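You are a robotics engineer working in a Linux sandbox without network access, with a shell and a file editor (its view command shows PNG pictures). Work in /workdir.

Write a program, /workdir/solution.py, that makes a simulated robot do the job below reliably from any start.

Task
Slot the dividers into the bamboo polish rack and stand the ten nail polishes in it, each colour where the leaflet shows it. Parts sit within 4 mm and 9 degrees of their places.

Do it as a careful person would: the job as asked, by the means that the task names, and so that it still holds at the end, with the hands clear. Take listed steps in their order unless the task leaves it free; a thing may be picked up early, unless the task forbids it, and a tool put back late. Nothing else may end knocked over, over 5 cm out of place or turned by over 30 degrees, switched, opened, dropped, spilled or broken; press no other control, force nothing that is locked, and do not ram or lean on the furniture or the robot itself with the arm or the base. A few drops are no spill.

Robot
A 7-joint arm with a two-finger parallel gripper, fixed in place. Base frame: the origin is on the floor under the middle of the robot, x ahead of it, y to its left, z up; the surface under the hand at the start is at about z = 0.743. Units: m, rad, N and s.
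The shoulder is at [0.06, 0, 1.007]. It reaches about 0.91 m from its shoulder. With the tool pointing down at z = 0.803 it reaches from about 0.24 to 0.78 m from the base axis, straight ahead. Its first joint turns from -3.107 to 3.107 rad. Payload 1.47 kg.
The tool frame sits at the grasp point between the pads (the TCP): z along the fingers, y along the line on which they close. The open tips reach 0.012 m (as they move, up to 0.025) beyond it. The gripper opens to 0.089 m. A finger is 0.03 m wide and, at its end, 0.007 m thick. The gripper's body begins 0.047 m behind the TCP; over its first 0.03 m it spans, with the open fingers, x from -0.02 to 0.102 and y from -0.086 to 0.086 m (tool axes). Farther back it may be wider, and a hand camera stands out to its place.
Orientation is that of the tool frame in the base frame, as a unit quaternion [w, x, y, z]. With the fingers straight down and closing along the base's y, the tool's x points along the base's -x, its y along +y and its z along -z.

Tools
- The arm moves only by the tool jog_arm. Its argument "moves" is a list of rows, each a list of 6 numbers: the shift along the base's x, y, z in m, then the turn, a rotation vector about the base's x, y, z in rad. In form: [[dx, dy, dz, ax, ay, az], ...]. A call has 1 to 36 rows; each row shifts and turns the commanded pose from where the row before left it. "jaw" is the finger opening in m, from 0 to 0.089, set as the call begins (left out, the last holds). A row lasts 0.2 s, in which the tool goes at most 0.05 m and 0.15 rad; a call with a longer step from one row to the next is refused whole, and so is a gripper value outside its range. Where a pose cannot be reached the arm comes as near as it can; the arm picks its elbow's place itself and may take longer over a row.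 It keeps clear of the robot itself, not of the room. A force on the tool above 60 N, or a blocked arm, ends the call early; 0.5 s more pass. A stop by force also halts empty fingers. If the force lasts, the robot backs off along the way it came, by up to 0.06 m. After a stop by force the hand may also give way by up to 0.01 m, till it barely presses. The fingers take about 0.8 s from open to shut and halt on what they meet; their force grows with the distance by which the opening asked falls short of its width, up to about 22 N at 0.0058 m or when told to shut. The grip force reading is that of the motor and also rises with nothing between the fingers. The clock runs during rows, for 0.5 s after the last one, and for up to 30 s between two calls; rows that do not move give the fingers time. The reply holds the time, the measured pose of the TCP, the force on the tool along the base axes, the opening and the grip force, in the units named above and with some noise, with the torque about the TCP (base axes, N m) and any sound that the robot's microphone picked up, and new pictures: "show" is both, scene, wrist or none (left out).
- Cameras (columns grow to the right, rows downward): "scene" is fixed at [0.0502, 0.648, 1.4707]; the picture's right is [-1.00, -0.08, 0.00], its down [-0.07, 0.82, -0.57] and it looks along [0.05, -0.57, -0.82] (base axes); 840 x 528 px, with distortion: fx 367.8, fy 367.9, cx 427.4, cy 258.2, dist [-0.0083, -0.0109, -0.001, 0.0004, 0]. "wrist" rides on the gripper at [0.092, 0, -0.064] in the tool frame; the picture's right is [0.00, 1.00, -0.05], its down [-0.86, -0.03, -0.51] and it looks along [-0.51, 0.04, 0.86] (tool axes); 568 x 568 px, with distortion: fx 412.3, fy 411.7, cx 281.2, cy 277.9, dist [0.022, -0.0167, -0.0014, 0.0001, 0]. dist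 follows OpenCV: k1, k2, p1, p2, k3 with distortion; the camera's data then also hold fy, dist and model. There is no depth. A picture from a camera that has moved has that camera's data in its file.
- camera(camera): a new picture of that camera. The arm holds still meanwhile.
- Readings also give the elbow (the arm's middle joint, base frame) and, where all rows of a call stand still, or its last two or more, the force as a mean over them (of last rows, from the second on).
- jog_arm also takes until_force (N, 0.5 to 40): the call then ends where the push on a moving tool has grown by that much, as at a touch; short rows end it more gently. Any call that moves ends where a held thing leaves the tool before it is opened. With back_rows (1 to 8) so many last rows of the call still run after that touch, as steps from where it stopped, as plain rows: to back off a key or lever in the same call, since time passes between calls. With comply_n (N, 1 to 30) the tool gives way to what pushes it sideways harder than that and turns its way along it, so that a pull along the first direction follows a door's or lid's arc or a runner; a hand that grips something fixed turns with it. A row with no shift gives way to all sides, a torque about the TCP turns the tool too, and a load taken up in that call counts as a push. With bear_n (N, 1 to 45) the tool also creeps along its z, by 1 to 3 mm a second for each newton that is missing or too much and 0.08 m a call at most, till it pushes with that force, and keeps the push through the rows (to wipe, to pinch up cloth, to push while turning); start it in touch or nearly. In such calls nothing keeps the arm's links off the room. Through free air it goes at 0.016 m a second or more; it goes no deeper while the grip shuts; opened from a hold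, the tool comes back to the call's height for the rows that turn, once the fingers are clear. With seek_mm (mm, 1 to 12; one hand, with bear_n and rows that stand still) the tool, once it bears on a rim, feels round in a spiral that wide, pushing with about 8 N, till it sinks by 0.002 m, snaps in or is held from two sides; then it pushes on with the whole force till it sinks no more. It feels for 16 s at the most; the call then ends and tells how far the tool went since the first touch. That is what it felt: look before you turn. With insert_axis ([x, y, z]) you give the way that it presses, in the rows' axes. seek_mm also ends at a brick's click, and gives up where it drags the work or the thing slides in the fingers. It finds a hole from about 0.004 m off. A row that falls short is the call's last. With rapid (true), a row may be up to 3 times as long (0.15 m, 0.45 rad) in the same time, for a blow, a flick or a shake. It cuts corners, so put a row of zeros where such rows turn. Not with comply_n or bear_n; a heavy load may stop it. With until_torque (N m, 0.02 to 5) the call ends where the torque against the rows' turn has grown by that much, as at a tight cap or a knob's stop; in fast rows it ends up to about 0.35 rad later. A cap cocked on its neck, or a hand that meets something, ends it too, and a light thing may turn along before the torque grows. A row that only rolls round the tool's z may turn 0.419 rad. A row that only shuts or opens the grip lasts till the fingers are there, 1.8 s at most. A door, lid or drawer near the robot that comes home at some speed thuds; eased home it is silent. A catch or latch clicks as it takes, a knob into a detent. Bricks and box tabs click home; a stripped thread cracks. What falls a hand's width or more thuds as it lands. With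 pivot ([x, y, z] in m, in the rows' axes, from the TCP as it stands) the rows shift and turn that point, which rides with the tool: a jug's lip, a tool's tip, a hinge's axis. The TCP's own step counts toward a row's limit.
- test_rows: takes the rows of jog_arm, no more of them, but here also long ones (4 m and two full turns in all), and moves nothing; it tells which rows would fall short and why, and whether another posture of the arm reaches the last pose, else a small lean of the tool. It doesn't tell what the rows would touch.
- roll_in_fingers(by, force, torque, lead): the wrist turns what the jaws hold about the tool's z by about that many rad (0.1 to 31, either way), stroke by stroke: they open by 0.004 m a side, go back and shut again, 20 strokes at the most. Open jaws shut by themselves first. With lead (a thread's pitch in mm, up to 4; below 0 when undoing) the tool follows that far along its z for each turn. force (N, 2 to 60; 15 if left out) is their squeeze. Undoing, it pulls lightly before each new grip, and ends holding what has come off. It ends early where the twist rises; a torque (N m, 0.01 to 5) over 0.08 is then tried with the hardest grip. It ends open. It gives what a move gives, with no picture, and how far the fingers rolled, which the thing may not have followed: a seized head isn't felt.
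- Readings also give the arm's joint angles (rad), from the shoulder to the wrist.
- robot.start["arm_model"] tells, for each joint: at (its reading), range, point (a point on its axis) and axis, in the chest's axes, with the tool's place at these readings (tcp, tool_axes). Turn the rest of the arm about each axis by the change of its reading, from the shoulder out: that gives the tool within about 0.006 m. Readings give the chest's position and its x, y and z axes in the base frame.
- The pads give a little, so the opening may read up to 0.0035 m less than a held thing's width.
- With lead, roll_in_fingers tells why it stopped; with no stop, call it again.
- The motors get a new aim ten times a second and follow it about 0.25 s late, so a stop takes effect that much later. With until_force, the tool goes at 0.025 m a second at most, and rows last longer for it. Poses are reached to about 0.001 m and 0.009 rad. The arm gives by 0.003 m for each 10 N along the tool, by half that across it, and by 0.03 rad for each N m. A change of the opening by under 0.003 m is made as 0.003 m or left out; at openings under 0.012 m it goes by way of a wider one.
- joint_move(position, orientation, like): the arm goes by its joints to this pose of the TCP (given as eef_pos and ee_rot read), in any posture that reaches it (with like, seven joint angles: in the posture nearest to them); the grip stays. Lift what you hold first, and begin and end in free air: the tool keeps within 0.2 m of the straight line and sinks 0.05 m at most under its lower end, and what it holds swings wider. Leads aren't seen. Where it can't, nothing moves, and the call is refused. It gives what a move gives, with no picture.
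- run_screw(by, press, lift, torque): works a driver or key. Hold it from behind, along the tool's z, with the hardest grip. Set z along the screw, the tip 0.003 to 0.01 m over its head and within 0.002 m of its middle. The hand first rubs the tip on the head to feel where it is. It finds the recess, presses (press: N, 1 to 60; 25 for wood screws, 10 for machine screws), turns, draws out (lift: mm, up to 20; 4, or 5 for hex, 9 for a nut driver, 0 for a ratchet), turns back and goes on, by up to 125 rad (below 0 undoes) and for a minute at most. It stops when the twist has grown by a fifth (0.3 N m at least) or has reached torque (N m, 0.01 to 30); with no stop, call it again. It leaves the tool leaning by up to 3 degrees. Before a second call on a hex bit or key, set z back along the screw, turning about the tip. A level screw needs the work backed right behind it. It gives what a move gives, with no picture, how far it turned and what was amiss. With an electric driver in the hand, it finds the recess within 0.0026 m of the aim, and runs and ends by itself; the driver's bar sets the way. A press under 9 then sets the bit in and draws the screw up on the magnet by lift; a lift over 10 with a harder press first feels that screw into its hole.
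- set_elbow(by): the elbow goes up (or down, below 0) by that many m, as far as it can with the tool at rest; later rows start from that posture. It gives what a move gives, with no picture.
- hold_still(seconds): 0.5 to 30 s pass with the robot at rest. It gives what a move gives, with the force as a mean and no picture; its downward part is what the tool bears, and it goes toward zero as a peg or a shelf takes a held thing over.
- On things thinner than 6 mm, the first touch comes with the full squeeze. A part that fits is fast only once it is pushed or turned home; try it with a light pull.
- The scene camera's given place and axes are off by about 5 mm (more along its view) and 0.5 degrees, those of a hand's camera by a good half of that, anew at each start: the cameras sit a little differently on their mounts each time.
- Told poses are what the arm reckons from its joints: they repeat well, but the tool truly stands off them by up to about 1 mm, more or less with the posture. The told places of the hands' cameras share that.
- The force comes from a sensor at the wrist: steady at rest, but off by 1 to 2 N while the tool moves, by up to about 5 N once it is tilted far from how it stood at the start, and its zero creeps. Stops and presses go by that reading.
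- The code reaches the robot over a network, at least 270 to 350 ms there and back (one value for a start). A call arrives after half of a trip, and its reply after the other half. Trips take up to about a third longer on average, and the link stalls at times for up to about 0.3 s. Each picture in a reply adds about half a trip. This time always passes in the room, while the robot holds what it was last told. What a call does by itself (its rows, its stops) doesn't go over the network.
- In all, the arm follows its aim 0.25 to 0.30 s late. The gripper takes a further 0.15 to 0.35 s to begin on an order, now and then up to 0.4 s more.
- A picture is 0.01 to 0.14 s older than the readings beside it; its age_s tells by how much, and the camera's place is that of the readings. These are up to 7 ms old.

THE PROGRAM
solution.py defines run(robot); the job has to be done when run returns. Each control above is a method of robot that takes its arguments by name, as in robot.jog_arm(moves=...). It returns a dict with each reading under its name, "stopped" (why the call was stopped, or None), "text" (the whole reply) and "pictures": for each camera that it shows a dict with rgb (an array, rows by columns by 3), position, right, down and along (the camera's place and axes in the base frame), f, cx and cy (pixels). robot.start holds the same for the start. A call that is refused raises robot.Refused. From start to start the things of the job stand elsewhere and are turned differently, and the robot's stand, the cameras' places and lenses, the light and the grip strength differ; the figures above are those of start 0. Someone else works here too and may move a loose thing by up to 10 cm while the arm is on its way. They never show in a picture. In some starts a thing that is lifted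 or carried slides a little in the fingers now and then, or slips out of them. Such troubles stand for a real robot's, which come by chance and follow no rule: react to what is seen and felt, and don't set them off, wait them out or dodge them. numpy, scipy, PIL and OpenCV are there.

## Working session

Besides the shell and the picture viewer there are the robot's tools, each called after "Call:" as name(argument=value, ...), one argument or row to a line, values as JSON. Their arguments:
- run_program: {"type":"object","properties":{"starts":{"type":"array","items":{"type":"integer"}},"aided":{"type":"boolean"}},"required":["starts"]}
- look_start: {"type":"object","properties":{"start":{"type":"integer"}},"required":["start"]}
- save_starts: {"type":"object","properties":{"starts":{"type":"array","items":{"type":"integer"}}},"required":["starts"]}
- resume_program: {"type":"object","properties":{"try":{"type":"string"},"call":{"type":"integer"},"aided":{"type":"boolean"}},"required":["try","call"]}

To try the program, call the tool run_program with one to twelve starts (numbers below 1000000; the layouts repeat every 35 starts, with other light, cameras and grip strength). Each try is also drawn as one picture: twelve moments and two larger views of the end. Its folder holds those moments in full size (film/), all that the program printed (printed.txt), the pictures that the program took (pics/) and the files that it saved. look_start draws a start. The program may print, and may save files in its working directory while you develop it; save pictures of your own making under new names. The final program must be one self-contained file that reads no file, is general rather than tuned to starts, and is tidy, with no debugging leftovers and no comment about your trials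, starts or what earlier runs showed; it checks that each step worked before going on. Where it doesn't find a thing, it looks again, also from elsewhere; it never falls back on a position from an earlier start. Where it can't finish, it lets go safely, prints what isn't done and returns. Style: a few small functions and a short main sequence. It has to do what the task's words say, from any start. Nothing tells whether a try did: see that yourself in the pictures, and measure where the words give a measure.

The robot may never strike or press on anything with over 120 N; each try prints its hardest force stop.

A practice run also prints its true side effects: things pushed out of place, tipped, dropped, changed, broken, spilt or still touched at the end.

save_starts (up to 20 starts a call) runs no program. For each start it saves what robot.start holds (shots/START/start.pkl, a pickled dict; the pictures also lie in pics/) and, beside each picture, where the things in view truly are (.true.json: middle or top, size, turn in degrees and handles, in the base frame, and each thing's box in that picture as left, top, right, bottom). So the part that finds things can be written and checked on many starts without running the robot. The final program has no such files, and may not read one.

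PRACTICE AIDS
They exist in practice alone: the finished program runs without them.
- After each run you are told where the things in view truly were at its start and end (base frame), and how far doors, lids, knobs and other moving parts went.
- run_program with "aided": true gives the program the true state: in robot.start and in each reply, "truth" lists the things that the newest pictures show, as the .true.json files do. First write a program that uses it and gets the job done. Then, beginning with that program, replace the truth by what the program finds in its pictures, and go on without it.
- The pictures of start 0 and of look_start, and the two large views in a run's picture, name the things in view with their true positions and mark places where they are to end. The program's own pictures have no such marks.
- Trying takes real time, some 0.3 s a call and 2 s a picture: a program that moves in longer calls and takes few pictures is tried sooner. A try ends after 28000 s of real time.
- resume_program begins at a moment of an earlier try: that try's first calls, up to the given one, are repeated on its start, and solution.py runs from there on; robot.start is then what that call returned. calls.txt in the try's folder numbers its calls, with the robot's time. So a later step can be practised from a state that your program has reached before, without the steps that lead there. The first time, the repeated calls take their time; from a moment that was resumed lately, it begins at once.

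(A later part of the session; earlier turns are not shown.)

```bash
cd /workdir && cat build.sh && wc -l src/* && cat src/a_geometry.py src/b_models.py
```

```text
#!/bin/bash
cd /workdir
if [ "$1" = final ]; then cat src/[a-y]_*.py > solution.py; else cat src/[a-z]_*.py > solution.py; fi
python3 -c "import solution; print('built', len(open('solution.py').readlines()))"
  117 src/a_geometry.py
   90 src/b_models.py
  198 src/c_vision.py
  151 src/d_arm.py
  179 src/e_scene.py
  121 src/f_plan.py
  230 src/g_job.py
   81 src/z_log.py
 1167 total
"""Assemble the bamboo polish rack: dividers first, then the polishes as the leaflet shows them.

Things are found by fitting their outlines to the hand camera's pictures. Poses are 4 x 4
matrices in the base frame; the pose of a part also carries the scale of the kit.
"""
import collections
import contextlib
import functools
import itertools

import cv2
import numpy as np
from scipy import ndimage
from scipy.optimize import linear_sum_assignment
from scipy.spatial import ConvexHull
from scipy.spatial.transform import Rotation

X, Y, Z = np.eye(3)


# ---------------------------------------------------------------- geometry

def pose(shift=(0, 0, 0), turn=(0, 0, 0), scale=1.0):
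    matrix = np.eye(4)
    matrix[:3, :3] = cv2.Rodrigues(np.array(turn, float))[0] * scale
    matrix[:3, 3] = shift
    return matrix


def apply(matrix, points):
    return np.asarray(points) @ matrix[:3, :3].T + matrix[:3, 3]


def unit(vectors):
    return vectors / (np.linalg.norm(vectors, axis=-1, keepdims=True) + 1e-12)


def rigid(matrix):
    """The same pose without its scale."""
    return matrix @ pose(scale=1 / np.linalg.norm(matrix[:3, 0]))


def nudged(matrix, shift=(0, 0, 0), turn=(0, 0, 0), scale=1.0):
    """The pose shifted along, and turned on the spot about, the base axes."""
    return pose(matrix[:3, 3] + shift, turn, scale) @ pose(-matrix[:3, 3]) @ matrix


def turn_between(start, end):
    return Rotation.from_matrix(rigid(end)[:3, :3] @ rigid(start)[:3, :3].T).as_rotvec()


def heading(vector):
    return np.arctan2(vector[1], vector[0])


def level(angle):
    return np.array([np.cos(angle), np.sin(angle), 0.0])


def wrapped(angle, period=2 * np.pi):
    return (angle + period / 2) % period - period / 2


def box(xs, ys, zs):
    return np.array(list(itertools.product(xs, ys, zs)), float)


class Shape:
    """A union of convex solids, with points along the edges that it really has."""

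    def __init__(self, solids, spacing=0.002):
        self.solids, self.corners = solids, np.vstack(solids)
        self.middle = (self.corners.min(axis=0) + self.corners.max(axis=0)) / 2
        self.radius = np.linalg.norm(self.corners, axis=1).max()
        hulls = [ConvexHull(solid) for solid in solids]
        self.planes = [np.unique(hull.equations.round(7), axis=0) for hull in hulls]
        samples = np.concatenate([self.along_edges(hull, spacing) for hull in hulls])
        points, _, one, two = samples.transpose(1, 0, 2)
        sides = [self.distance(points + 1e-4 * unit(way)) < -1e-6 for way in (one - two, two - one, one + two)]
        real = (np.sum(sides, axis=0) == 0) | (sides[2] & (sides[0] ^ sides[1]))
        self.points, self.tangents, self.one, self.two = samples[real].transpose(1, 0, 2)
        self.sharp = np.sum(self.one * self.two, axis=1) < 0.3

    @staticmethod
    def along_edges(hull, spacing):
        samples = []
        for face, neighbours in enumerate(hull.neighbors):
            for corner, other in enumerate(neighbours):
                one, two = hull.equations[[face, other], :3]
                if other > face and one @ two < 0.9999:
                    a, b = hull.points[np.delete(hull.simplices[face], corner)]
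                    count = max(1, round(np.linalg.norm((b - a) / spacing)))
                    samples += [(a + (b - a) * (k + 0.5) / count, unit(b - a), one, two) for k in range(count)]
        return np.array(samples)

    def distance(self, points):
        """About how far the points are outside the shape."""
        return np.min([(points @ p[:, :3].T + p[:, 3]).max(axis=-1) for p in self.planes], axis=0)

    def hides(self, points, eye, margin=-1e-4):
        """Which points the shape, grown by the margin, hides from the eye."""
        hidden = np.zeros(len(points), bool)
        for planes in self.planes:
            near = points @ planes[:, :3].T + planes[:, 3] - margin
            slope = planes[:, :3] @ eye + planes[:, 3] - margin - near + 1e-12
            cross = -near / slope
            hidden |= np.where(slope < 0, cross, 0).max(axis=1).clip(0) < np.where(slope > 0, cross, 1).min(axis=1).clip(None, 1)
        return hidden

    def outline(self, eye):
        """The indices of the edge points that show from the eye."""
        ray = eye - self.points
        one, two = np.sum(ray * self.one, axis=1) > 0, np.sum(ray * self.two, axis=1) > 0
        index = np.flatnonzero((one ^ two) | (one & two & self.sharp))
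        return index[~self.hides(self.points[index], eye)]


# ---------------------------------------------------------------- the kit at scale 1, and the hand

PITCH = 0.03665
RACK_X, RACK_Y, RACK_TOP, RACK_FLOOR = 0.099, 0.0441, 0.034, 0.010
WALL, LINER = 0.006, 0.003
GROOVE, MOUTH, MOUTH_DEPTH = 0.0038, 0.0068, 0.004
LONG, SHORT, DIVIDER_TOP, THICK = 0.0925, 0.0376, 0.036, 0.003
CROSSINGS = PITCH * np.array([-1.5, -0.5, 0.5, 1.5])
CELLS = PITCH * np.array([(column, row, 0) for row in (0.5, -0.5) for column in range(-2, 3)])
BODY, BODY_TOP, NECK, CAP_TOP, CAP = 0.0153, 0.037, 0.043, 0.0778, 0.0145
TRAY_TOP, TRAY_SLOT = 0.015, 0.004
PLAN_SCALE, PLAN_TILT, PLAN_HEIGHT = 0.694, np.radians(60), 0.06


def comb(half, slots, across, bottom, top):
    """The teeth of a strip along x whose slots widen at the top."""
    def teeth(width, zs):
        cuts = np.r_[-half, np.add.outer(slots, [-width / 2, width / 2]).ravel(), half]
        return [box(cut, across, zs) for cut in cuts.reshape(-1, 2)]
    shoulder = top - np.sign(top - bottom) * MOUTH_DEPTH
    return [np.vstack(pair) for pair in zip(teeth(GROOVE, (bottom, shoulder)), teeth(MOUTH, [top]))]


def frame_solids(wall):
    x, y, up = RACK_X - wall, RACK_Y - wall, (RACK_FLOOR, RACK_TOP)
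    solids = [box((-RACK_X, RACK_X), (-RACK_Y, RACK_Y), (0, RACK_FLOOR))]
    for side in (-1, 1):
        solids += [box((-RACK_X, RACK_X), (side * y, side * RACK_Y), up), box((side * x, side * RACK_X), (-y, y), up)]
    return solids


def rack_solids():
    x, y, up, solids = RACK_X - WALL, RACK_Y - WALL, (RACK_FLOOR, RACK_TOP), frame_solids(WALL)
    for side in (-1, 1):
        solids += comb(x, CROSSINGS, (side * (y - LINER), side * y), *up)
        solids += [tooth[:, [1, 0, 2]] for tooth in comb(y - LINER, [0], (side * (x - LINER), side * x), *up)]
    return solids


def divider_solids(half, slots, slotted_edge):
    faces, middle = (-THICK / 2, THICK / 2), DIVIDER_TOP / 2
    return [box((-half, half), faces, (middle, DIVIDER_TOP - slotted_edge))] + comb(half, slots, faces, middle, slotted_edge)


def octagon(half, z):
    long, short = (-half, half), (-0.75 * half, 0.75 * half)
    return np.vstack([box(long, short, [z]), box(short, long, [z])])


def circle(radius, z, count=24):
    return np.array([radius * level(2 * np.pi * k / count) + z * Z for k in range(count)])


RACK = Shape(rack_solids())
RACK_SKETCH = Shape(frame_solids(WALL + LINER), 0.012)
TRAY = Shape([np.vstack([circle(0.012, 0) + corner for corner in box((-0.108, 0.108), (-0.103, 0.103), (0, TRAY_TOP))])], 0.006)
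LONG_DIVIDER = Shape(divider_solids(LONG, CROSSINGS, DIVIDER_TOP), (0.005, 0.001, 0.002))
SHORT_DIVIDER = Shape(divider_solids(SHORT, [0], 0), (0.005, 0.001, 0.002))
BOTTLE_CAP = Shape([np.vstack([circle(0.0079, NECK), circle(0.0066, CAP_TOP)])])
BOTTLE = Shape([np.vstack([octagon(0.0117, 0), octagon(BODY, 0.0036), octagon(BODY, BODY_TOP), octagon(0.0095, NECK)]),
                BOTTLE_CAP.corners])
PLAN = Shape([box((-RACK_X, RACK_X), (-RACK_Y, RACK_Y), (-0.001, 0))]
             + [np.vstack([octagon(0.0158, 0), octagon(0.0158, 0.0004)]) + cell for cell in CELLS]
             + [np.vstack([circle(0.007, 0.0004, 12), circle(0.007, 0.0008, 12)]) + cell for cell in CELLS], 0.006)
LEAFLET = Shape([box((-0.5, 0.13), (-0.11, 0.34), (-0.06, 0.005))], 0.1)
PALM = Shape([np.vstack([box((-0.02, 0.02), (-0.055, 0.055), [-0.055]), circle(0.046, -0.15, 12), circle(0.048, -0.29, 12)]),
              box((0.068, 0.117), (-0.028, 0.028), (-0.098, -0.053)), box((0.03, 0.08), (-0.01, 0.01), (-0.12, -0.085)),
              box((-0.056, -0.03), (-0.02, 0.02), (-0.135, -0.085))], 0.015)

Seat = collections.namedtuple("Seat", "name step shape pose")
SEATS = ([Seat("the long divider", 0, LONG_DIVIDER, pose(Z * RACK_FLOOR))]
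         + [Seat(f"short divider {k + 1}", 1, SHORT_DIVIDER, pose((x, 0, RACK_FLOOR), Z * np.pi / 2)) for k, x in enumerate(CROSSINGS)]
         + [Seat(f"polish {k % 5 + 1} of the {('back', 'front')[k // 5]} row", 2 + k // 5, BOTTLE, pose(cell + Z * RACK_FLOOR))
            for k, cell in enumerate(CELLS)])


def fingertip(gap):
    """How far the fingertips reach beyond the TCP at this opening."""
    return np.interp(gap, [0, 0.02, 0.05, 0.07, 0.089], [0.0248, 0.0247, 0.0222, 0.018, 0.0115])


def finger_solids(gap):
    tip, half = fingertip(gap), gap / 2
    finger = [box((-0.015, 0.015), (half, half + 0.007), (tip, tip - 0.02)),
              box((-0.016, 0.016), (half, half + 0.0125), (tip - 0.019, tip - 0.045)),
              np.vstack([box((-0.018, 0.018), (half, half + 0.014), [tip - 0.044]),
                         box((-0.018, 0.018), (half, half + 0.045), [tip - 0.075])])]
    return finger + [solid * [1, -1, 1] for solid in finger]
```

```bash
cd /workdir && cat src/c_vision.py src/d_arm.py
```

```text
# ---------------------------------------------------------------- pictures and outline fitting

TILE = 0.08
COLOUR_AXES = np.array([[0.40, 0.40, 0.40], [1.0, -1.0, 0.0], [0.55, 0.55, -1.1]], np.float32)


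def sample(image, pixels):
    flat = np.asarray(pixels, np.float32).reshape(-1, 2)
    grid = np.resize(flat, (-(-len(flat) // 1024) or 1, 1024, 2))
    values = cv2.remap(image, grid, None, cv2.INTER_LINEAR, borderMode=cv2.BORDER_REPLICATE)
    return values.reshape(-1, *image.shape[2:])[:len(flat)].reshape(pixels.shape[:-1] + image.shape[2:])


class View:
    """A picture of the hand camera; `mount` corrects the place that is told for that camera."""

    def __init__(self, picture, tool, gap, mount):
        axes = Rotation.from_matrix(np.column_stack([picture[key] for key in ("right", "down", "along")]))
        self.told, self.tool, self.mount = pose(picture["position"], axes.as_rotvec()), tool, mount
        self.lens = np.array([[picture["f"], 0, picture["cx"]], [0, picture.get("fy", picture["f"]), picture["cy"]], [0, 0, 1]])
        rgb, distortion = np.ascontiguousarray(picture["rgb"]), np.array(picture.get("dist", np.zeros(5)), float)
        source = cv2.initUndistortRectifyMap(self.lens, distortion, None, self.lens, rgb.shape[1::-1], cv2.CV_32FC2)[0]
        self.rgb = cv2.remap(rgb, source, None, cv2.INTER_CUBIC, borderMode=cv2.BORDER_REPLICATE)
        self.tones = cv2.GaussianBlur(self.rgb.astype(np.float32), (0, 0), 0.7) @ COLOUR_AXES.T
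        inside = np.all((source > 2) & (source < np.subtract(rgb.shape[1::-1], 3)), axis=2)
        self.free = np.pad(inside[2:-2, 2:-2], 2).astype(np.float32)
        self.cover(finger_solids(gap), tool, 14)

    @property
    def camera(self):
        return self.told @ self.mount

    @property
    def eye(self):
        return self.camera[:3, 3]

    def cover(self, solids, place, margin):
        """Mark the part of the picture that these solids fill."""
        for solid in solids:
            rim = cv2.convexHull(self.project(apply(place, solid)).astype(np.int32))
            cv2.fillConvexPoly(self.free, rim, 0)
            cv2.polylines(self.free, [rim], True, 0, 2 * margin)

    def project(self, points):
        local = apply(np.linalg.inv(self.camera), points) @ self.lens.T
        return (local[..., :2] / np.maximum(local[..., 2:], 1e-3)).clip(-5000, 5000)

    def shows(self, points):
        return sample(self.free, self.project(points)) > 0.99

    def sees(self, points, others):
        """Which of the points are in the picture with none of the other things before them."""
        seen = self.shows(points)
        for shape, place in others if len(points) else []:
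            if np.linalg.norm((points - place[:3, 3])[:, :2], axis=1).min() < shape.radius + 0.04:
                back = np.linalg.inv(place)
                seen &= ~shape.hides(apply(back, points), apply(back, self.eye), 0.0008)
        return seen

    def outline(self, shape, place, others=()):
        """The shape's edge points that show, in its own frame, with their pixels and the normals there."""
        index = shape.outline(apply(np.linalg.inv(place), self.eye))
        index = index[self.sees(apply(place, shape.points[index]), others)]
        points = shape.points[index]
        pixels = self.project(apply(place, points))
        along = unit(self.project(apply(place, points + 1e-4 * shape.tangents[index])) - pixels)
        return points, pixels, along[:, ::-1] * [1, -1]

    def profiles(self, pixels, normals, offsets):
        """The contrast across each edge point at these offsets."""
        along = normals[:, None, ::-1] * [1, -1]
        spots = pixels[:, None] + offsets[:, None] * normals[:, None]
        ahead, behind = (sum(sample(self.tones, spots + side * normals[:, None] + k * along) for k in (-1.5, 0, 1.5)) / 3
                         for side in (0.75, -0.75))
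        light = (ahead + behind)[..., 0].mean(axis=1, keepdims=True) / 2
        return np.linalg.norm(ahead - behind, axis=-1) / (light + 40)

    def nearest_edges(self, pixels, normals, reach):
        """How far along its normal each point is from the likeliest edge, and how clear that edge is."""
        offsets = np.arange(-np.ceil(2 * reach) - 1, np.ceil(2 * reach) + 1.1, 0.5)
        contrast = self.profiles(pixels, normals, offsets)
        left, middle, right = contrast[:, :-2], contrast[:, 1:-1], contrast[:, 2:]
        clear = (middle >= left) * (middle > right) * middle ** 2 / (middle ** 2 + 0.04 ** 2)
        best = np.arange(len(pixels)), np.argmax(clear * np.exp(-0.5 * (offsets[1:-1] / reach) ** 2), axis=1)
        vertex = (left - right)[best] / (2 * (left - 2 * middle + right)[best] - 1e-9)
        return offsets[1:-1][best[1]] + 0.5 * vertex.clip(-1, 1), clear[best]

    def edge_maps(self):
        """For each of eight directions, at half size: how much more of an edge lies near a pixel than all around it."""
        across, down = (cv2.Sobel(self.tones, -1, *order, scale=0.19) for order in ((1, 0), (0, 1)))
        light = cv2.blur(self.tones[..., 0], (9, 9)) + 40
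        contrast = np.array([np.linalg.norm(across * np.cos(a) + down * np.sin(a), axis=2) for a in np.arange(8) * np.pi / 8]) / light
        clear = contrast ** 2 / (contrast ** 2 + 0.07 ** 2) * (contrast / (contrast.max(axis=0) + 1e-6)) ** 6 * self.free
        spread = [cv2.pyrDown(cv2.blur(cv2.dilate(layer.astype(np.float32), np.ones((5, 5))), (5, 5))) for layer in clear]
        return np.array([np.pad((layer - cv2.blur(layer, (25, 25)))[1:-1, 1:-1], 1) for layer in spread])

    def likeness(self, shape, place, shifts):
        """How well the shape's outline meets edges after each of these shifts."""
        index = shape.outline(apply(np.linalg.inv(place), self.eye))
        index = index[::1 + len(index) // 70]
        points = apply(place, shape.points[index])
        along = self.project(points + 1e-4 * shape.tangents[index] @ place[:3, :3].T) - self.project(points)
        layers = np.round(heading(along.T) * 8 / np.pi + 4).astype(int) % 8
        to_picture = self.lens @ self.camera[:3, :3].T
        local = (to_picture @ (points - self.eye).T).astype(np.float32)[:, :, None] + (to_picture @ shifts.T).astype(np.float32)[:, None]
        _, height, width = self.edge_maps.shape
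        column, row = (local[:2] / (2 * local[2]) + 0.5).astype(np.int32)
        return self.edge_maps.take((layers[:, None] * height + row.clip(0, height - 1)) * width + column.clip(0, width - 1)).mean(axis=0)


def fit(shape, views, model, spreads, reaches=(5, 3, 2, 1.5, 1), others=()):
    """The parameters, near zero by their spreads, with which the shape lies on the views' edges.

    model(parameters, view) gives the shape's pose and that of the view's camera."""
    spreads = np.array(spreads, float)
    x = np.zeros(len(spreads))
    for reach in reaches:
        rows, misses, weights = [], [], []
        for view in views:
            def seen(values):
                place, camera = model(values * spreads, view)
                return view.camera @ np.linalg.inv(camera) @ place
            points, pixels, normals = view.outline(shape, seen(x), others)
            if len(points):
                miss, clear = view.nearest_edges(pixels, normals, reach)
                moved = [view.project(apply(seen(x + step), points)) - pixels for step in 1e-3 * np.eye(len(x))]
                rows.append(np.sum(np.array(moved) * normals, axis=2).T / 1e-3)
                misses.append(miss)
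                weights.append(clear)
        if not rows:
            break
        rows, misses, weights = np.vstack(rows), np.hstack(misses), np.hstack(weights)
        step = np.zeros(len(x))
        for width in reach * np.array([2, 1, 0.6, 0.4, 0.4]):
            weighted = rows.T * weights / (1 + ((misses - rows @ step) / width) ** 2)
            step = np.linalg.solve(weighted @ rows + np.eye(len(x)), weighted @ misses - x)
        x += step
    return x * spreads


def agreement(shape, place, views, others=()):
    """The share of the shape's outline that lies on clear edges."""
    total, count = 0.0, 10
    for view in views:
        points, pixels, normals = view.outline(shape, place, others)
        if len(points):
            miss, clear = view.nearest_edges(pixels, normals, 1.5)
            total, count = total + np.sum(clear * np.exp(-0.5 * (miss / 1.2) ** 2)), count + len(points)
    return total / count


def best_views(views, points, count):
    """The views that show most of the points, from nearest by and nearest to their middle."""
    middle, ranks = points.mean(axis=0), {}
    for view in views:
        share = view.shows(points).mean()
        if share > 0.35:
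            aside = np.linalg.norm(view.project(middle) - view.lens[:2, 2] * [1, 0.8])
            ranks[view] = np.linalg.norm(view.eye - middle) * (400 + aside) / share ** 3
    return sorted(ranks, key=ranks.get)[:count]


def sweep(shape, stances, views, tiles):
    """The likeliest pose of each stance on each quarter of each tile, the best first."""
    ticks = np.arange(0.002, TILE / 2, 0.004)
    shifts, found = box((-TILE / 2, 0), (-TILE / 2, 0), [0])[:, None] + box(ticks, ticks, [0]), []
    for tile in tiles:
        near = best_views(views, tile + circle(max(TILE / 2, 0.8 * shape.radius), 0.02, 8), 3)
        for stance in stances if near else []:
            scores = sum(view.likeness(shape, pose(tile) @ stance, shifts.reshape(-1, 3)) for view in near) / (len(near) + 0.5)
            found += [(row.max(), tile + quarter[row.argmax()], stance) for quarter, row in zip(shifts, scores.reshape(4, -1))]
    return [pose(spot) @ stance for _, spot, stance in sorted(found, key=lambda entry: -entry[0])[:2000]]


def refit(shape, place, views, spreads, reaches=(7, 5, 3, 2, 1.5, 1), others=()):
    """The pose fitted to the views, as far as the spreads of its shift, turn and scale allow."""
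    free = np.eye(7)[np.flatnonzero(spreads)]

    def model(values, view=None):
        change = values @ free
        return nudged(place, change[:3], change[3:6], 1 + change[6]), view and view.camera
    return model(fit(shape, views, model, free @ spreads, reaches, others))[0]


def search(shape, stances, views, tiles, spreads, tries, others=(), possible=lambda place: True):
    """Fitted poses of the shape with their agreement, the best first."""
    tried, found = [], []
    for place in sweep(shape, stances, views, tiles):
        middle = apply(place, shape.middle)
        if len(found) < tries and sum(np.linalg.norm(middle - other) < 0.02 for other in tried) < 3 and possible(place):
            near = best_views(views, apply(place, shape.corners), 4)
            place = refit(shape, place, near, spreads, others=others)
            tried.append(middle)
            found.append((agreement(shape, place, near, others), place))
    return sorted(found, key=lambda pair: -pair[0])


# ---------------------------------------------------------------- the arm

SHOULDER = np.array([0.06, 0.0, 1.007])
UPPER_ARM, FOREARM, WRIST_OFFSET, TOOL_LENGTH = 0.2977, 0.3512, 0.076, 0.247
UPPER_BEND, FORE_BEND = 0.1773, 0.2225
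REACH, OPEN, TABLE = 0.638, 0.089, 0.743
CAMERA, SIGHT = np.array([0.09, 0.0, -0.066]), unit(np.array([-0.42, 0.0, 0.907]))


class Trouble(Exception):
    """A step did not work out."""


def azimuth(point):
    return heading(point - SHOULDER)


def around(radius, facing, z):
    return SHOULDER * [1, 1, 0] + radius * level(facing) + z * Z


def tool_pose(point, facing, lean=0.0, side=0.0):
    """The tool pointing down, its camera toward `facing`; its tip leans that way by `lean` and across it by `side`."""
    return pose(point, Z * facing) @ pose(turn=X * side) @ pose(turn=-Y * lean) @ pose(turn=X * np.pi)


def wrist(tool):
    """The wrist's centre as seen from the shoulder."""
    behind = tool[:3, 3] - TOOL_LENGTH * tool[:3, 2] - SHOULDER
    return behind - WRIST_OFFSET * unit(behind - tool[:3, 2] * (behind @ tool[:3, 2]))


def stretch(tool):
    return np.linalg.norm(wrist(tool))


def posture(tool):
    """Rough joint angles for this pose, with the elbow up."""
    centre, span = wrist(tool), stretch(tool)
    elbow = np.arccos(np.clip((span ** 2 - UPPER_ARM ** 2 - FOREARM ** 2) / (2 * UPPER_ARM * FOREARM), -1, 1))
    upper = np.arccos(centre[2] / span) - np.arctan2(FOREARM * np.sin(elbow), UPPER_ARM + FOREARM * np.cos(elbow))
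    forearm = pose(turn=Z * heading(centre)) @ pose(turn=Y * (upper + elbow + FORE_BEND))
    x, y, z = tool[:3, 2] @ forearm[:3, :3]
    twist = wrapped(np.arctan2(y, x), np.pi)
    bend = np.arctan2(x * np.cos(twist) + y * np.sin(twist), z)
    roll = heading(-tool[:3, 0] @ (forearm @ pose(turn=Z * twist) @ pose(turn=Y * bend))[:3, :3])
    return [heading(centre), upper - UPPER_BEND, 0.0, elbow + UPPER_BEND + FORE_BEND, twist, bend, roll]


def within_reach(tool):
    """The pose, drawn toward the robot as far as that is needed."""
    for _ in range(100):
        if stretch(tool) <= REACH:
            break
        tool = nudged(tool, -0.002 * level(heading(wrist(tool))))
    return tool


def hand_points(gap):
    return np.vstack([PALM.points, finger_points(round(gap, 3))])


@functools.lru_cache
def finger_points(gap):
    return np.vstack([Shape(finger_solids(gap), 0.005).points] + finger_solids(gap))


def rows_between(start, goal, step):
    move = np.r_[goal[:3, 3] - start[:3, 3], turn_between(start, goal)]
    count = int(max(1, np.ceil(np.linalg.norm(move[:3]) / step), np.ceil(np.linalg.norm(move[3:]) / min(0.12, 10 * step))))
    return [(move / count).tolist()] * count


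class Arm:
    """The robot with its latest readings. `load` holds the corners of a carried thing, in the tool frame."""

    def __init__(self, robot):
        self.robot, self.mount, self.safe_height = robot, np.eye(4), TABLE + 0.15
        self.load = self.taken_at = None
        self.note(robot.start)

    def note(self, reply):
        w, x, y, z = reply["ee_rot"]
        self.tool = pose(reply["eef_pos"], Rotation.from_quat([x, y, z, w]).as_rotvec())
        self.gap, self.stopped = reply["finger_gap"], reply["stopped"]
        if self.load is not None and self.gap < 0.001:
            self.load = None
            raise Trouble("a part slipped out of the fingers")

    def look(self):
        return View(self.robot.camera(camera="wrist")["pictures"]["wrist"], self.tool, self.gap, self.mount)

    def jaw(self, gap):
        self.note(self.robot.jog_arm(moves=[[0.0] * 6], jaw=float(gap)))

    def feel(self, goal, force=4.0):
        """Go slowly to the pose or to the first touch; gives the distance that is left."""
        self.note(self.robot.jog_arm(moves=rows_between(self.tool, goal, 0.003)[:36], until_force=force))
        return np.linalg.norm(goal[:3, 3] - self.tool[:3, 3])

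    def jog(self, *goals, step=0.02):
        """Go straight from pose to pose."""
        rows = [row for pair in zip((self.tool,) + goals, goals) for row in rows_between(*pair, step)]
        for first in range(0, len(rows), 36):
            self.note(self.robot.jog_arm(moves=rows[first:first + 36]))
            if self.stopped:
                raise Trouble(f"the arm was stopped: {self.stopped}")

    def swing(self, goal):
        """Go by the joints to the pose; False if the arm knows no way there."""
        x, y, z, w = Rotation.from_matrix(goal[:3, :3]).as_quat().tolist()
        try:
            self.note(self.robot.joint_move(position=goal[:3, 3].tolist(), orientation=[w, x, y, z], like=np.array(posture(goal)).tolist()))
        except self.robot.Refused:
            return False
        if self.stopped:
            raise Trouble(f"the arm was stopped: {self.stopped}")
        return True

    def way_up(self, tool):
        """Poses from this one up to where hand and load clear all that stands on the table."""
        points = hand_points(self.gap) if self.load is None else np.vstack([hand_points(self.gap), self.load])
        rise = max(0, self.safe_height - apply(tool, points)[:, 2].min())
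        return [tool] + [within_reach(nudged(tool, Z * up)) for up in np.linspace(0, rise, int(1.9 + rise / 0.04))[1:]]

    def rise(self):
        self.jog(*self.way_up(self.tool)[1:])

    def travel(self, goal):
        """Go up, over and down to the pose; where the arm knows no direct way, with the tool upright in between."""
        def upright(tool):
            return self.way_up(within_reach(tool_pose(tool[:3, 3], heading(tool[:3, 1]) + np.pi / 2)))[-1]
        way = self.way_up(goal)[::-1]
        self.rise()
        if not self.swing(way[0]):
            self.jog(upright(self.tool))
            if not self.swing(upright(way[0])):
                raise Trouble("the arm finds no way to a pose")
        self.jog(*way)

    def look_at(self, point, distance, side=0.0, lean=0.0):
        """A picture of the point, with the camera `side` rad round from beyond it and the tool leaning outward."""
        for outward in np.arange(lean, 1.2, 0.05):
            tool = nudged(tool_pose(point, azimuth(point) + side), turn=np.cross(level(azimuth(point)), Z) * outward)
            tool = tool @ pose(-CAMERA - SIGHT * distance)
            if stretch(tool) < REACH - 0.015:
                break
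        self.travel(self.way_up(within_reach(tool))[-1])
        return self.look()
```

```bash
cd /workdir && cat src/e_scene.py src/f_plan.py
```

```text
# ---------------------------------------------------------------- what stands where

ON_ITS_SUPPORT = (0.01, 0.01, 0, 0, 0, 0.1, 0)
SEEN = 0.6


def turned(count, period, scale, tilt=np.eye(4)):
    """Stances with this tilt, turned in even steps about the vertical."""
    return [pose(turn=Z * period * k / count, scale=scale) @ tilt for k in range(count)]


def resting(shape, turn):
    """The pose in which the shape, turned like this, rests with its middle over the origin."""
    return pose(-apply(turn, shape.middle) * [1, 1, 0] - Z * apply(turn, shape.corners)[:, 2].min()) @ turn


def sector(z, near, far, facing, half_angle):
    """The tiles in a sector round the robot."""
    ticks = np.arange(-1.2, 1.2, TILE)
    tiles = box(ticks, ticks, [z])
    radii = np.hypot(*(tiles - SHOULDER).T[:2])
    return tiles[(radii > near) & (radii < far) & (abs(wrapped(heading((tiles - SHOULDER).T) - facing)) < half_angle)]


def paint(views, points, others=()):
    """The colour at these points, as the better lit views show it."""
    seen = [(view, points[view.sees(points, others)]) for view in best_views(views, points, 5)]
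    colours = [np.median(sample(view.rgb, view.project(spots)), axis=0) for view, spots in seen if len(spots) > 0.15 * len(points)]
    return np.mean(sorted(colours, key=sum)[len(colours) // 2:] or [np.zeros(3)], axis=0)


def colour_costs(wanted, seen):
    """How unlike each wanted colour each seen one is, where each set has a light of its own."""
    def tints(colours):
        red, green, blue = (colours / np.mean(colours, axis=0)).T
        hue = np.c_[red - green, 0.4 * (green - blue)]
        return np.c_[hue / (np.linalg.norm(hue, axis=1, keepdims=True) + 0.2), 0.4 * np.log(red + green + blue + 0.3)]
    return np.sum((tints(wanted)[:, None] - tints(seen)) ** 2, axis=2)


class Thing:
    """Something on the table. A part has the number of the seat that is its `goal`, and of the `seat` it sits in."""

    def __init__(self, shape, place, seat=None):
        self.shape, self.pose, self.seat, self.goal, self.colour = shape, place, seat, None, None


class Scene:
    """The rack, the trays, the leaflet and the parts, as last seen."""

    def __init__(self, rack):
        self.rack, self.table, self.scale = rack, rack[2, 3], np.linalg.norm(rack[:3, 0])
        self.facing, self.things, self.wanted = azimuth(rack[:3, 3]), [], None
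        self.known = ConvexHull(np.vstack([apply(rack, RACK.corners), SHOULDER + circle(0.3, 0)])[:, :2])

    def all(self, shape):
        return [thing for thing in self.things if thing.shape is shape]

    def loose(self, *shapes):
        return [thing for shape in shapes for thing in self.all(shape) if thing.seat is None]

    def obstacles(self, without=None):
        return [(RACK, self.rack)] + [(thing.shape, thing.pose) for thing in self.things if thing is not without]

    def open_seats(self):
        return [k for k in range(len(SEATS)) if not any(thing.seat == thing.goal == k for thing in self.things)]

    def move_rack(self, rack):
        for thing in self.things:
            if thing.seat is not None:
                thing.pose = rack @ np.linalg.inv(self.rack) @ thing.pose
        self.rack = rack

    def beyond(self, points):
        """How far the points reach out of the part of the table that is known."""
        return np.max(points[:, :2] @ self.known.equations[:, :2].T + self.known.equations[:, 2] - 0.04, initial=0)

    def free_spots(self, bottle):
        """The roomiest spots on the trays."""
        ticks = np.linspace(-0.07, 0.07, 5)
        spots = np.vstack([apply(tray.pose, box(ticks, ticks, [TRAY_TOP])) for tray in self.all(TRAY)] or [np.zeros((0, 3))])
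        taken = np.vstack([apply(place, shape.points) for shape, place in self.obstacles(None if stands(bottle.pose) else bottle) if shape is not TRAY])
        room = np.linalg.norm(spots[:, None, :2] - taken[:, :2], axis=2).min(axis=1).clip(0, 0.09)
        chosen = []
        for k in np.argsort(0.2 * abs(np.hypot(*(spots - SHOULDER).T[:2]) - 0.55) - room):
            if room[k] > 0.04 and all(np.linalg.norm(spots[k] - spot) > 0.06 for spot in chosen):
                chosen.append(spots[k])
        return chosen[:4]

    def support(self, point):
        """The height of the table or the tray under the point."""
        on_tray = any(TRAY.distance(apply(np.linalg.inv(tray.pose), point) * [1, 1, 0] + TRAY.middle) < 0 for tray in self.all(TRAY))
        return self.table + on_tray * TRAY_TOP * self.scale

    def possible(self, shape, place, without=None):
        """Whether a thing could rest like this among the others."""
        middle, points = apply(place, shape.middle), apply(place, np.vstack([shape.points[::5], shape.middle]))
        sunk = self.support(middle) - apply(place, shape.corners)[:, 2].min()
        slotted = shape in (LONG_DIVIDER, SHORT_DIVIDER) and place[2, 2] > 0.5
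        return abs(sunk - slotted * (TRAY_TOP - TRAY_SLOT)) < 0.005 and all(
            other.distance(apply(np.linalg.inv(there), points)).min() > (0.0005 if slotted and other is not BOTTLE else -0.003)
            for other, there in self.obstacles(without)
            if np.linalg.norm(there[:3, 3] - middle) < other.radius + shape.radius and not (slotted and other is TRAY))

    def gather(self, shape, count, stances, views, tiles):
        """Add things of this shape that the views show, till there are so many."""
        missing = count - len(self.all(shape))
        possible = functools.partial(self.possible, shape)
        for score, place in search(shape, stances, views, tiles, ON_ITS_SUPPORT, 12 + 4 * missing, self.obstacles(), possible) if missing else []:
            if score > SEEN and len(self.all(shape)) < count and possible(place):
                self.things.append(Thing(shape, place))

    def bottle_stances(self):
        """Lists of stances: standing, lying on a face, lying on a chamfer."""
        lying = [resting(BOTTLE, pose(turn=Y * np.pi / 2) @ pose(turn=Z * roll)) for roll in (0, np.pi / 4)]
        ways = [turned(6, np.pi / 2, self.scale)] + [turned(30, 2 * np.pi, self.scale, tilt) for tilt in lying]
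        return [[pose(Z * up * self.scale) @ stance for stance in way for up in (0, TRAY_TOP)] for way in ways]

    def find_parts(self, views):
        """Look for what is still missing; True once all is found."""
        tiles = sector(self.table, 0.25, 0.97, self.facing, 1.15)
        self.gather(TRAY, 2, turned(45, np.pi, self.scale), views, tiles)
        slotted = [pose(Z * TRAY_SLOT, Z * heading(tray.pose[:3, axis]), self.scale) for tray in self.all(TRAY) for axis in (0, 1)]
        self.gather(LONG_DIVIDER, 1, slotted, views, tiles)
        self.gather(SHORT_DIVIDER, 4, slotted, views, tiles)
        for stances in self.bottle_stances():
            self.gather(BOTTLE, 10, stances, views, tiles)
        self.known = ConvexHull(np.vstack([self.known.points] + [apply(t.pose, t.shape.corners)[:, :2] for t in self.loose(TRAY, BOTTLE)]))
        for bottle in self.all(BOTTLE):
            bottle.colour = self.colour(bottle, views) if bottle.colour is None else bottle.colour
        return [len(self.all(shape)) for shape in (LONG_DIVIDER, SHORT_DIVIDER, BOTTLE)] == [1, 4, 10]

    def check_seat(self, number, views):
        """Note whether the views show a part sitting right in this seat."""
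        seat, home = SEATS[number], self.rack @ SEATS[number].pose
        part = next((thing for thing in self.things if thing.seat == number), Thing(seat.shape, home, number))
        others = self.obstacles(part)
        part.pose = refit(seat.shape, home, views, (0.001, 0.001, 0.003, 0.02, 0.02, 0.03, 0), (4, 3, 2, 1.5, 1), others)
        off = np.linalg.norm(apply(part.pose - home, seat.shape.middle))
        sits = agreement(seat.shape, part.pose, views, others) > 0.45 and off < 0.0035 and np.linalg.norm(turn_between(home, part.pose)) < 0.15
        self.things = [thing for thing in self.things if thing is not part] + [part] * bool(sits)

    def assign_goals(self):
        """Give each bottle the seat of its colour, and each divider a free one of its kind."""
        bottles = self.all(BOTTLE)
        if bottles:
            for cell, k in zip(*linear_sum_assignment(colour_costs(self.wanted, np.array([bottle.colour for bottle in bottles])))):
                bottles[k].goal = len(SEATS) - len(CELLS) + cell
        for shape in (LONG_DIVIDER, SHORT_DIVIDER):
            free = [k for k, seat in enumerate(SEATS) if seat.shape is shape and all(thing.seat != k for thing in self.things)]
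            for divider in self.all(shape):
                divider.goal = free.pop(0) if divider.seat is None else divider.seat

    def read_leaflet(self, views):
        """Note the ten colours in the leaflet's view from above, the back row first, if the views show it."""
        stances = [pose(turn=Z * (self.facing + turn)) @ pose(turn=X * PLAN_TILT, scale=PLAN_SCALE) for turn in degrees(-138, -40, 8)]
        tiles = sector(self.table + PLAN_HEIGHT, 0.6, 1.2, self.facing, 0.7)
        for score, plan in search(PLAN, stances, views, tiles, (0.02, 0.02, 0.003, 0.03, 0.03, 0.1, 0.01), 12)[:1]:
            if score > 0.72:
                self.things.append(Thing(LEAFLET, plan))
                self.wanted = np.array([paint(views, apply(plan, cell + circle(0.012, 0))) for cell in CELLS])

    def colour(self, bottle, views):
        inside = box((-0.007, 0, 0.007), (-0.007, 0, 0.007), (0.012, 0.02, 0.028, 0.034))
        return paint(views, apply(bottle.pose, inside), self.obstacles(bottle) + [(BOTTLE_CAP, bottle.pose)])

    def label_signs(self, rack, views):
        """Above zero where the views show the dark label on this pose's front wall, below zero where they show bare wood."""
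        spots = apply(rack, box((-0.0265, 0.0265, -0.036, 0.036), [-RACK_Y], np.linspace(0.014, 0.025, 6)))
        signs = 0.0
        for view in views:
            slant = unit(spots.mean(axis=0) - view.eye) @ unit(rack[:3, 1])
            seen = view.sees(spots, self.obstacles()[1:]).reshape(2, -1).all(axis=0)
            if slant > 0.2 and seen.any():
                label, wood = sample(view.tones, view.project(spots))[:, 0].reshape(2, -1)[:, seen]
                signs += slant ** 2 * seen.mean() * np.clip(0.85 - np.median(label / (wood + 1e-3)), -0.15, 0.15)
        return signs


# ---------------------------------------------------------------- choosing grips

Grip = collections.namedtuple("Grip", "tool settled width opening cost")
Grip.__doc__ = "The tool's pose in the part's frame as it takes hold, and once the part has settled between the pads."
Move = collections.namedtuple("Move", "cost grip goal")
RISKY = 20.0
NO_MOVE = Move(RISKY, None, None)


def degrees(*span):
    return np.radians(np.arange(*span))


def pads_at(point, width, depth, *angles):
    """The tool's pose with this point between its pads, `depth` inside the fingertips."""
    return tool_pose(point, *angles) @ pose(Z * (depth - fingertip(width)))


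def cap_grips(scale):
    for facing, lean, depth in itertools.product(degrees(0, 360, 15), degrees(-10, 55, 10), (0.014, 0.004)):
        tool = pads_at(Z * 0.066 * scale, CAP * scale, depth * np.cos(lean), facing, lean)
        yield Grip(tool, tool, CAP * scale, CAP * scale + 0.012, abs(lean) + 100 * (0.014 - depth))


def face_grips(scale, places):
    for along, facing, lean, side in itertools.product(places, (0, np.pi), degrees(-20, 50, 5), degrees(-12, 13, 3)):
        point = np.array([along * scale, 0, DIVIDER_TOP * scale - 0.005])
        tool, settled = (pads_at(point, THICK, 0.007 - 0.008 * abs(np.sin(lean)), facing, lean, across) for across in (side, 0))
        yield Grip(tool, settled, THICK * scale, THICK * scale + 0.012, 1.5 * abs(lean) + 12 * abs(along) + 15 * abs(side))


def lying_grips(place, scale, support):
    """Grips across the body, across the cap and from end to end of a bottle that lies."""
    along, across = heading(place[:3, 2]), unit(np.cross(Z, place[:3, 2]))
    body = np.ptp(apply(place, BOTTLE.corners) @ across)
    holds = [(0.024, along, body, [0], 0.0), (0.061, along, CAP * scale, degrees(-24, 25, 12), 0.5),
             (CAP_TOP / 2, along + np.pi / 2, CAP_TOP * scale, [0], 2.0)]
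    for (height, facing, width, sides, cost), back, lean in itertools.product(holds, (0, np.pi), degrees(-20, 65, 10)):
        for side in sides:
            tool, opening = pads_at(apply(place, Z * height), width, 0.009, facing + back, lean, side), min(OPEN, width + 0.012)
            lowest = min(apply(tool, np.vstack(finger_solids(gap)))[:, 2].min() for gap in (width, opening))
            rise = max(0, support + 0.0025 - lowest)
            tool = np.linalg.inv(rigid(place)) @ nudged(tool, way_out(tool) * rise / np.cos(side))
            yield Grip(tool, tool, width, opening, cost + 0.5 * abs(lean) + 4 * abs(side) + 100 * rise)


def stands(place):
    return rigid(place)[2, 2] > 0.8


def grips_for(scene, shape, place):
    if shape is LONG_DIVIDER:
        return face_grips(scene.scale, PITCH * np.arange(-2, 3))
    if shape is SHORT_DIVIDER:
        return face_grips(scene.scale, (-0.028, -0.021, 0.021, 0.028))
    return cap_grips(scene.scale) if stands(place) else lying_grips(place, scene.scale, scene.support(apply(place, BOTTLE.middle)))


def way_out(tool):
    """The steepest way up along the pads."""
    return unit(Z - tool[:3, 1] * tool[2, 1])


def crowding(scene, part, tool, opening):
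    """How unwelcome the nearness of other things is to the hand, here and on its way out."""
    hand = np.vstack([apply(tool, hand_points(opening)), SHOULDER + wrist(tool) + circle(0.05, -0.06, 8)])
    spots = np.vstack([hand + way_out(tool) * up for up in (0, 0.02, 0.05)])
    spots, cost = spots[spots[:, 2] < scene.table + 0.3], 0.0
    for shape, place in scene.obstacles(part):
        near = spots[np.sum((spots - place[:3, 3]) ** 2, axis=1) < (1.1 * shape.radius + 0.01) ** 2]
        if len(near):
            gap = shape.distance(apply(np.linalg.inv(place), near)).min()
            cost += 3 * np.clip(1 - gap / (0.009 if shape in (BOTTLE, LEAFLET) else 0.003), 0, 1) ** 2 + RISKY * (gap < -0.001 + 0.002 * (shape is BOTTLE))
    return cost + RISKY * (hand[:, 2].min() < scene.table + 0.001) + 30 * scene.beyond(hand[hand[:, 2] < scene.table + 0.14])


def strain(tool):
    """How unwelcome the pose is for the arm's reach and joints."""
    span = max(stretch(tool), stretch(nudged(tool, Z * 0.04)))
    if span > REACH:
        return np.inf
    *_, bend, roll = posture(tool)
    return np.inf if abs(roll) > 2.85 else 25 * max(0, span - 0.61) + 0.15 * roll ** 2 + 4 * max(0, 0.5 - bend)


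def best_move(scene, part, place, goals, goal_costs=itertools.repeat(0.0)):
    """The grip on the part at this place and the goal for it that are easiest together."""
    start, best = rigid(place), NO_MOVE
    takes = sorted(((grip.cost + strain(start @ grip.tool), grip) for grip in grips_for(scene, part.shape, place)), key=lambda pair: pair[0])
    goals = [(extra, goal, rigid(goal)) for goal, extra in zip(goals, goal_costs)]
    for cost, grip in takes:
        if cost < best.cost:
            cost += crowding(scene, part, start @ grip.tool, grip.opening)
        for extra, goal, end in goals:
            tool = end @ grip.settled
            total = cost + extra + (strain(tool) if cost + extra < best.cost and tool[2, 2] < -0.45 else np.inf)
            if total < best.cost:
                best = min(best, Move(total + crowding(scene, part, tool, grip.opening), grip, goal), key=lambda move: move.cost)
    return best


def move_to_seat(scene, part):
    turns = turned(4 if part.shape is BOTTLE else 2, 2 * np.pi, 1)
    return best_move(scene, part, part.pose, [scene.rack @ SEATS[part.goal].pose @ turn for turn in turns]) if stands(part.pose) else NO_MOVE


def move_aside(scene, bottle):
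    """The move that stands the bottle on a free spot, or else lays it there so that it can be stood up next."""
    def stand_up(place, spots):
        return best_move(scene, bottle, place, [pose(spot) @ turn for spot in spots for turn in turned(12, 2 * np.pi, scene.scale)])
    spots = scene.free_spots(bottle)
    move = stand_up(bottle.pose, spots)
    if move.cost < 6 or stands(bottle.pose):
        return move
    roll = np.pi / 4 * round(heading(bottle.pose[2, :2]) / (np.pi / 4))
    flat = resting(BOTTLE, pose(turn=-Y * np.pi / 2) @ pose(turn=-Z * roll))
    lying = [(pose(spot, Z * (azimuth(spot) + turn), scene.scale) @ flat, spot) for spot in spots for turn in np.radians([-80, -50, 50, 80])]
    detour = best_move(scene, bottle, bottle.pose, [goal for goal, _ in lying], [stand_up(goal, [spot]).cost for goal, spot in lying])
    return detour if detour.cost < move.cost else move
```

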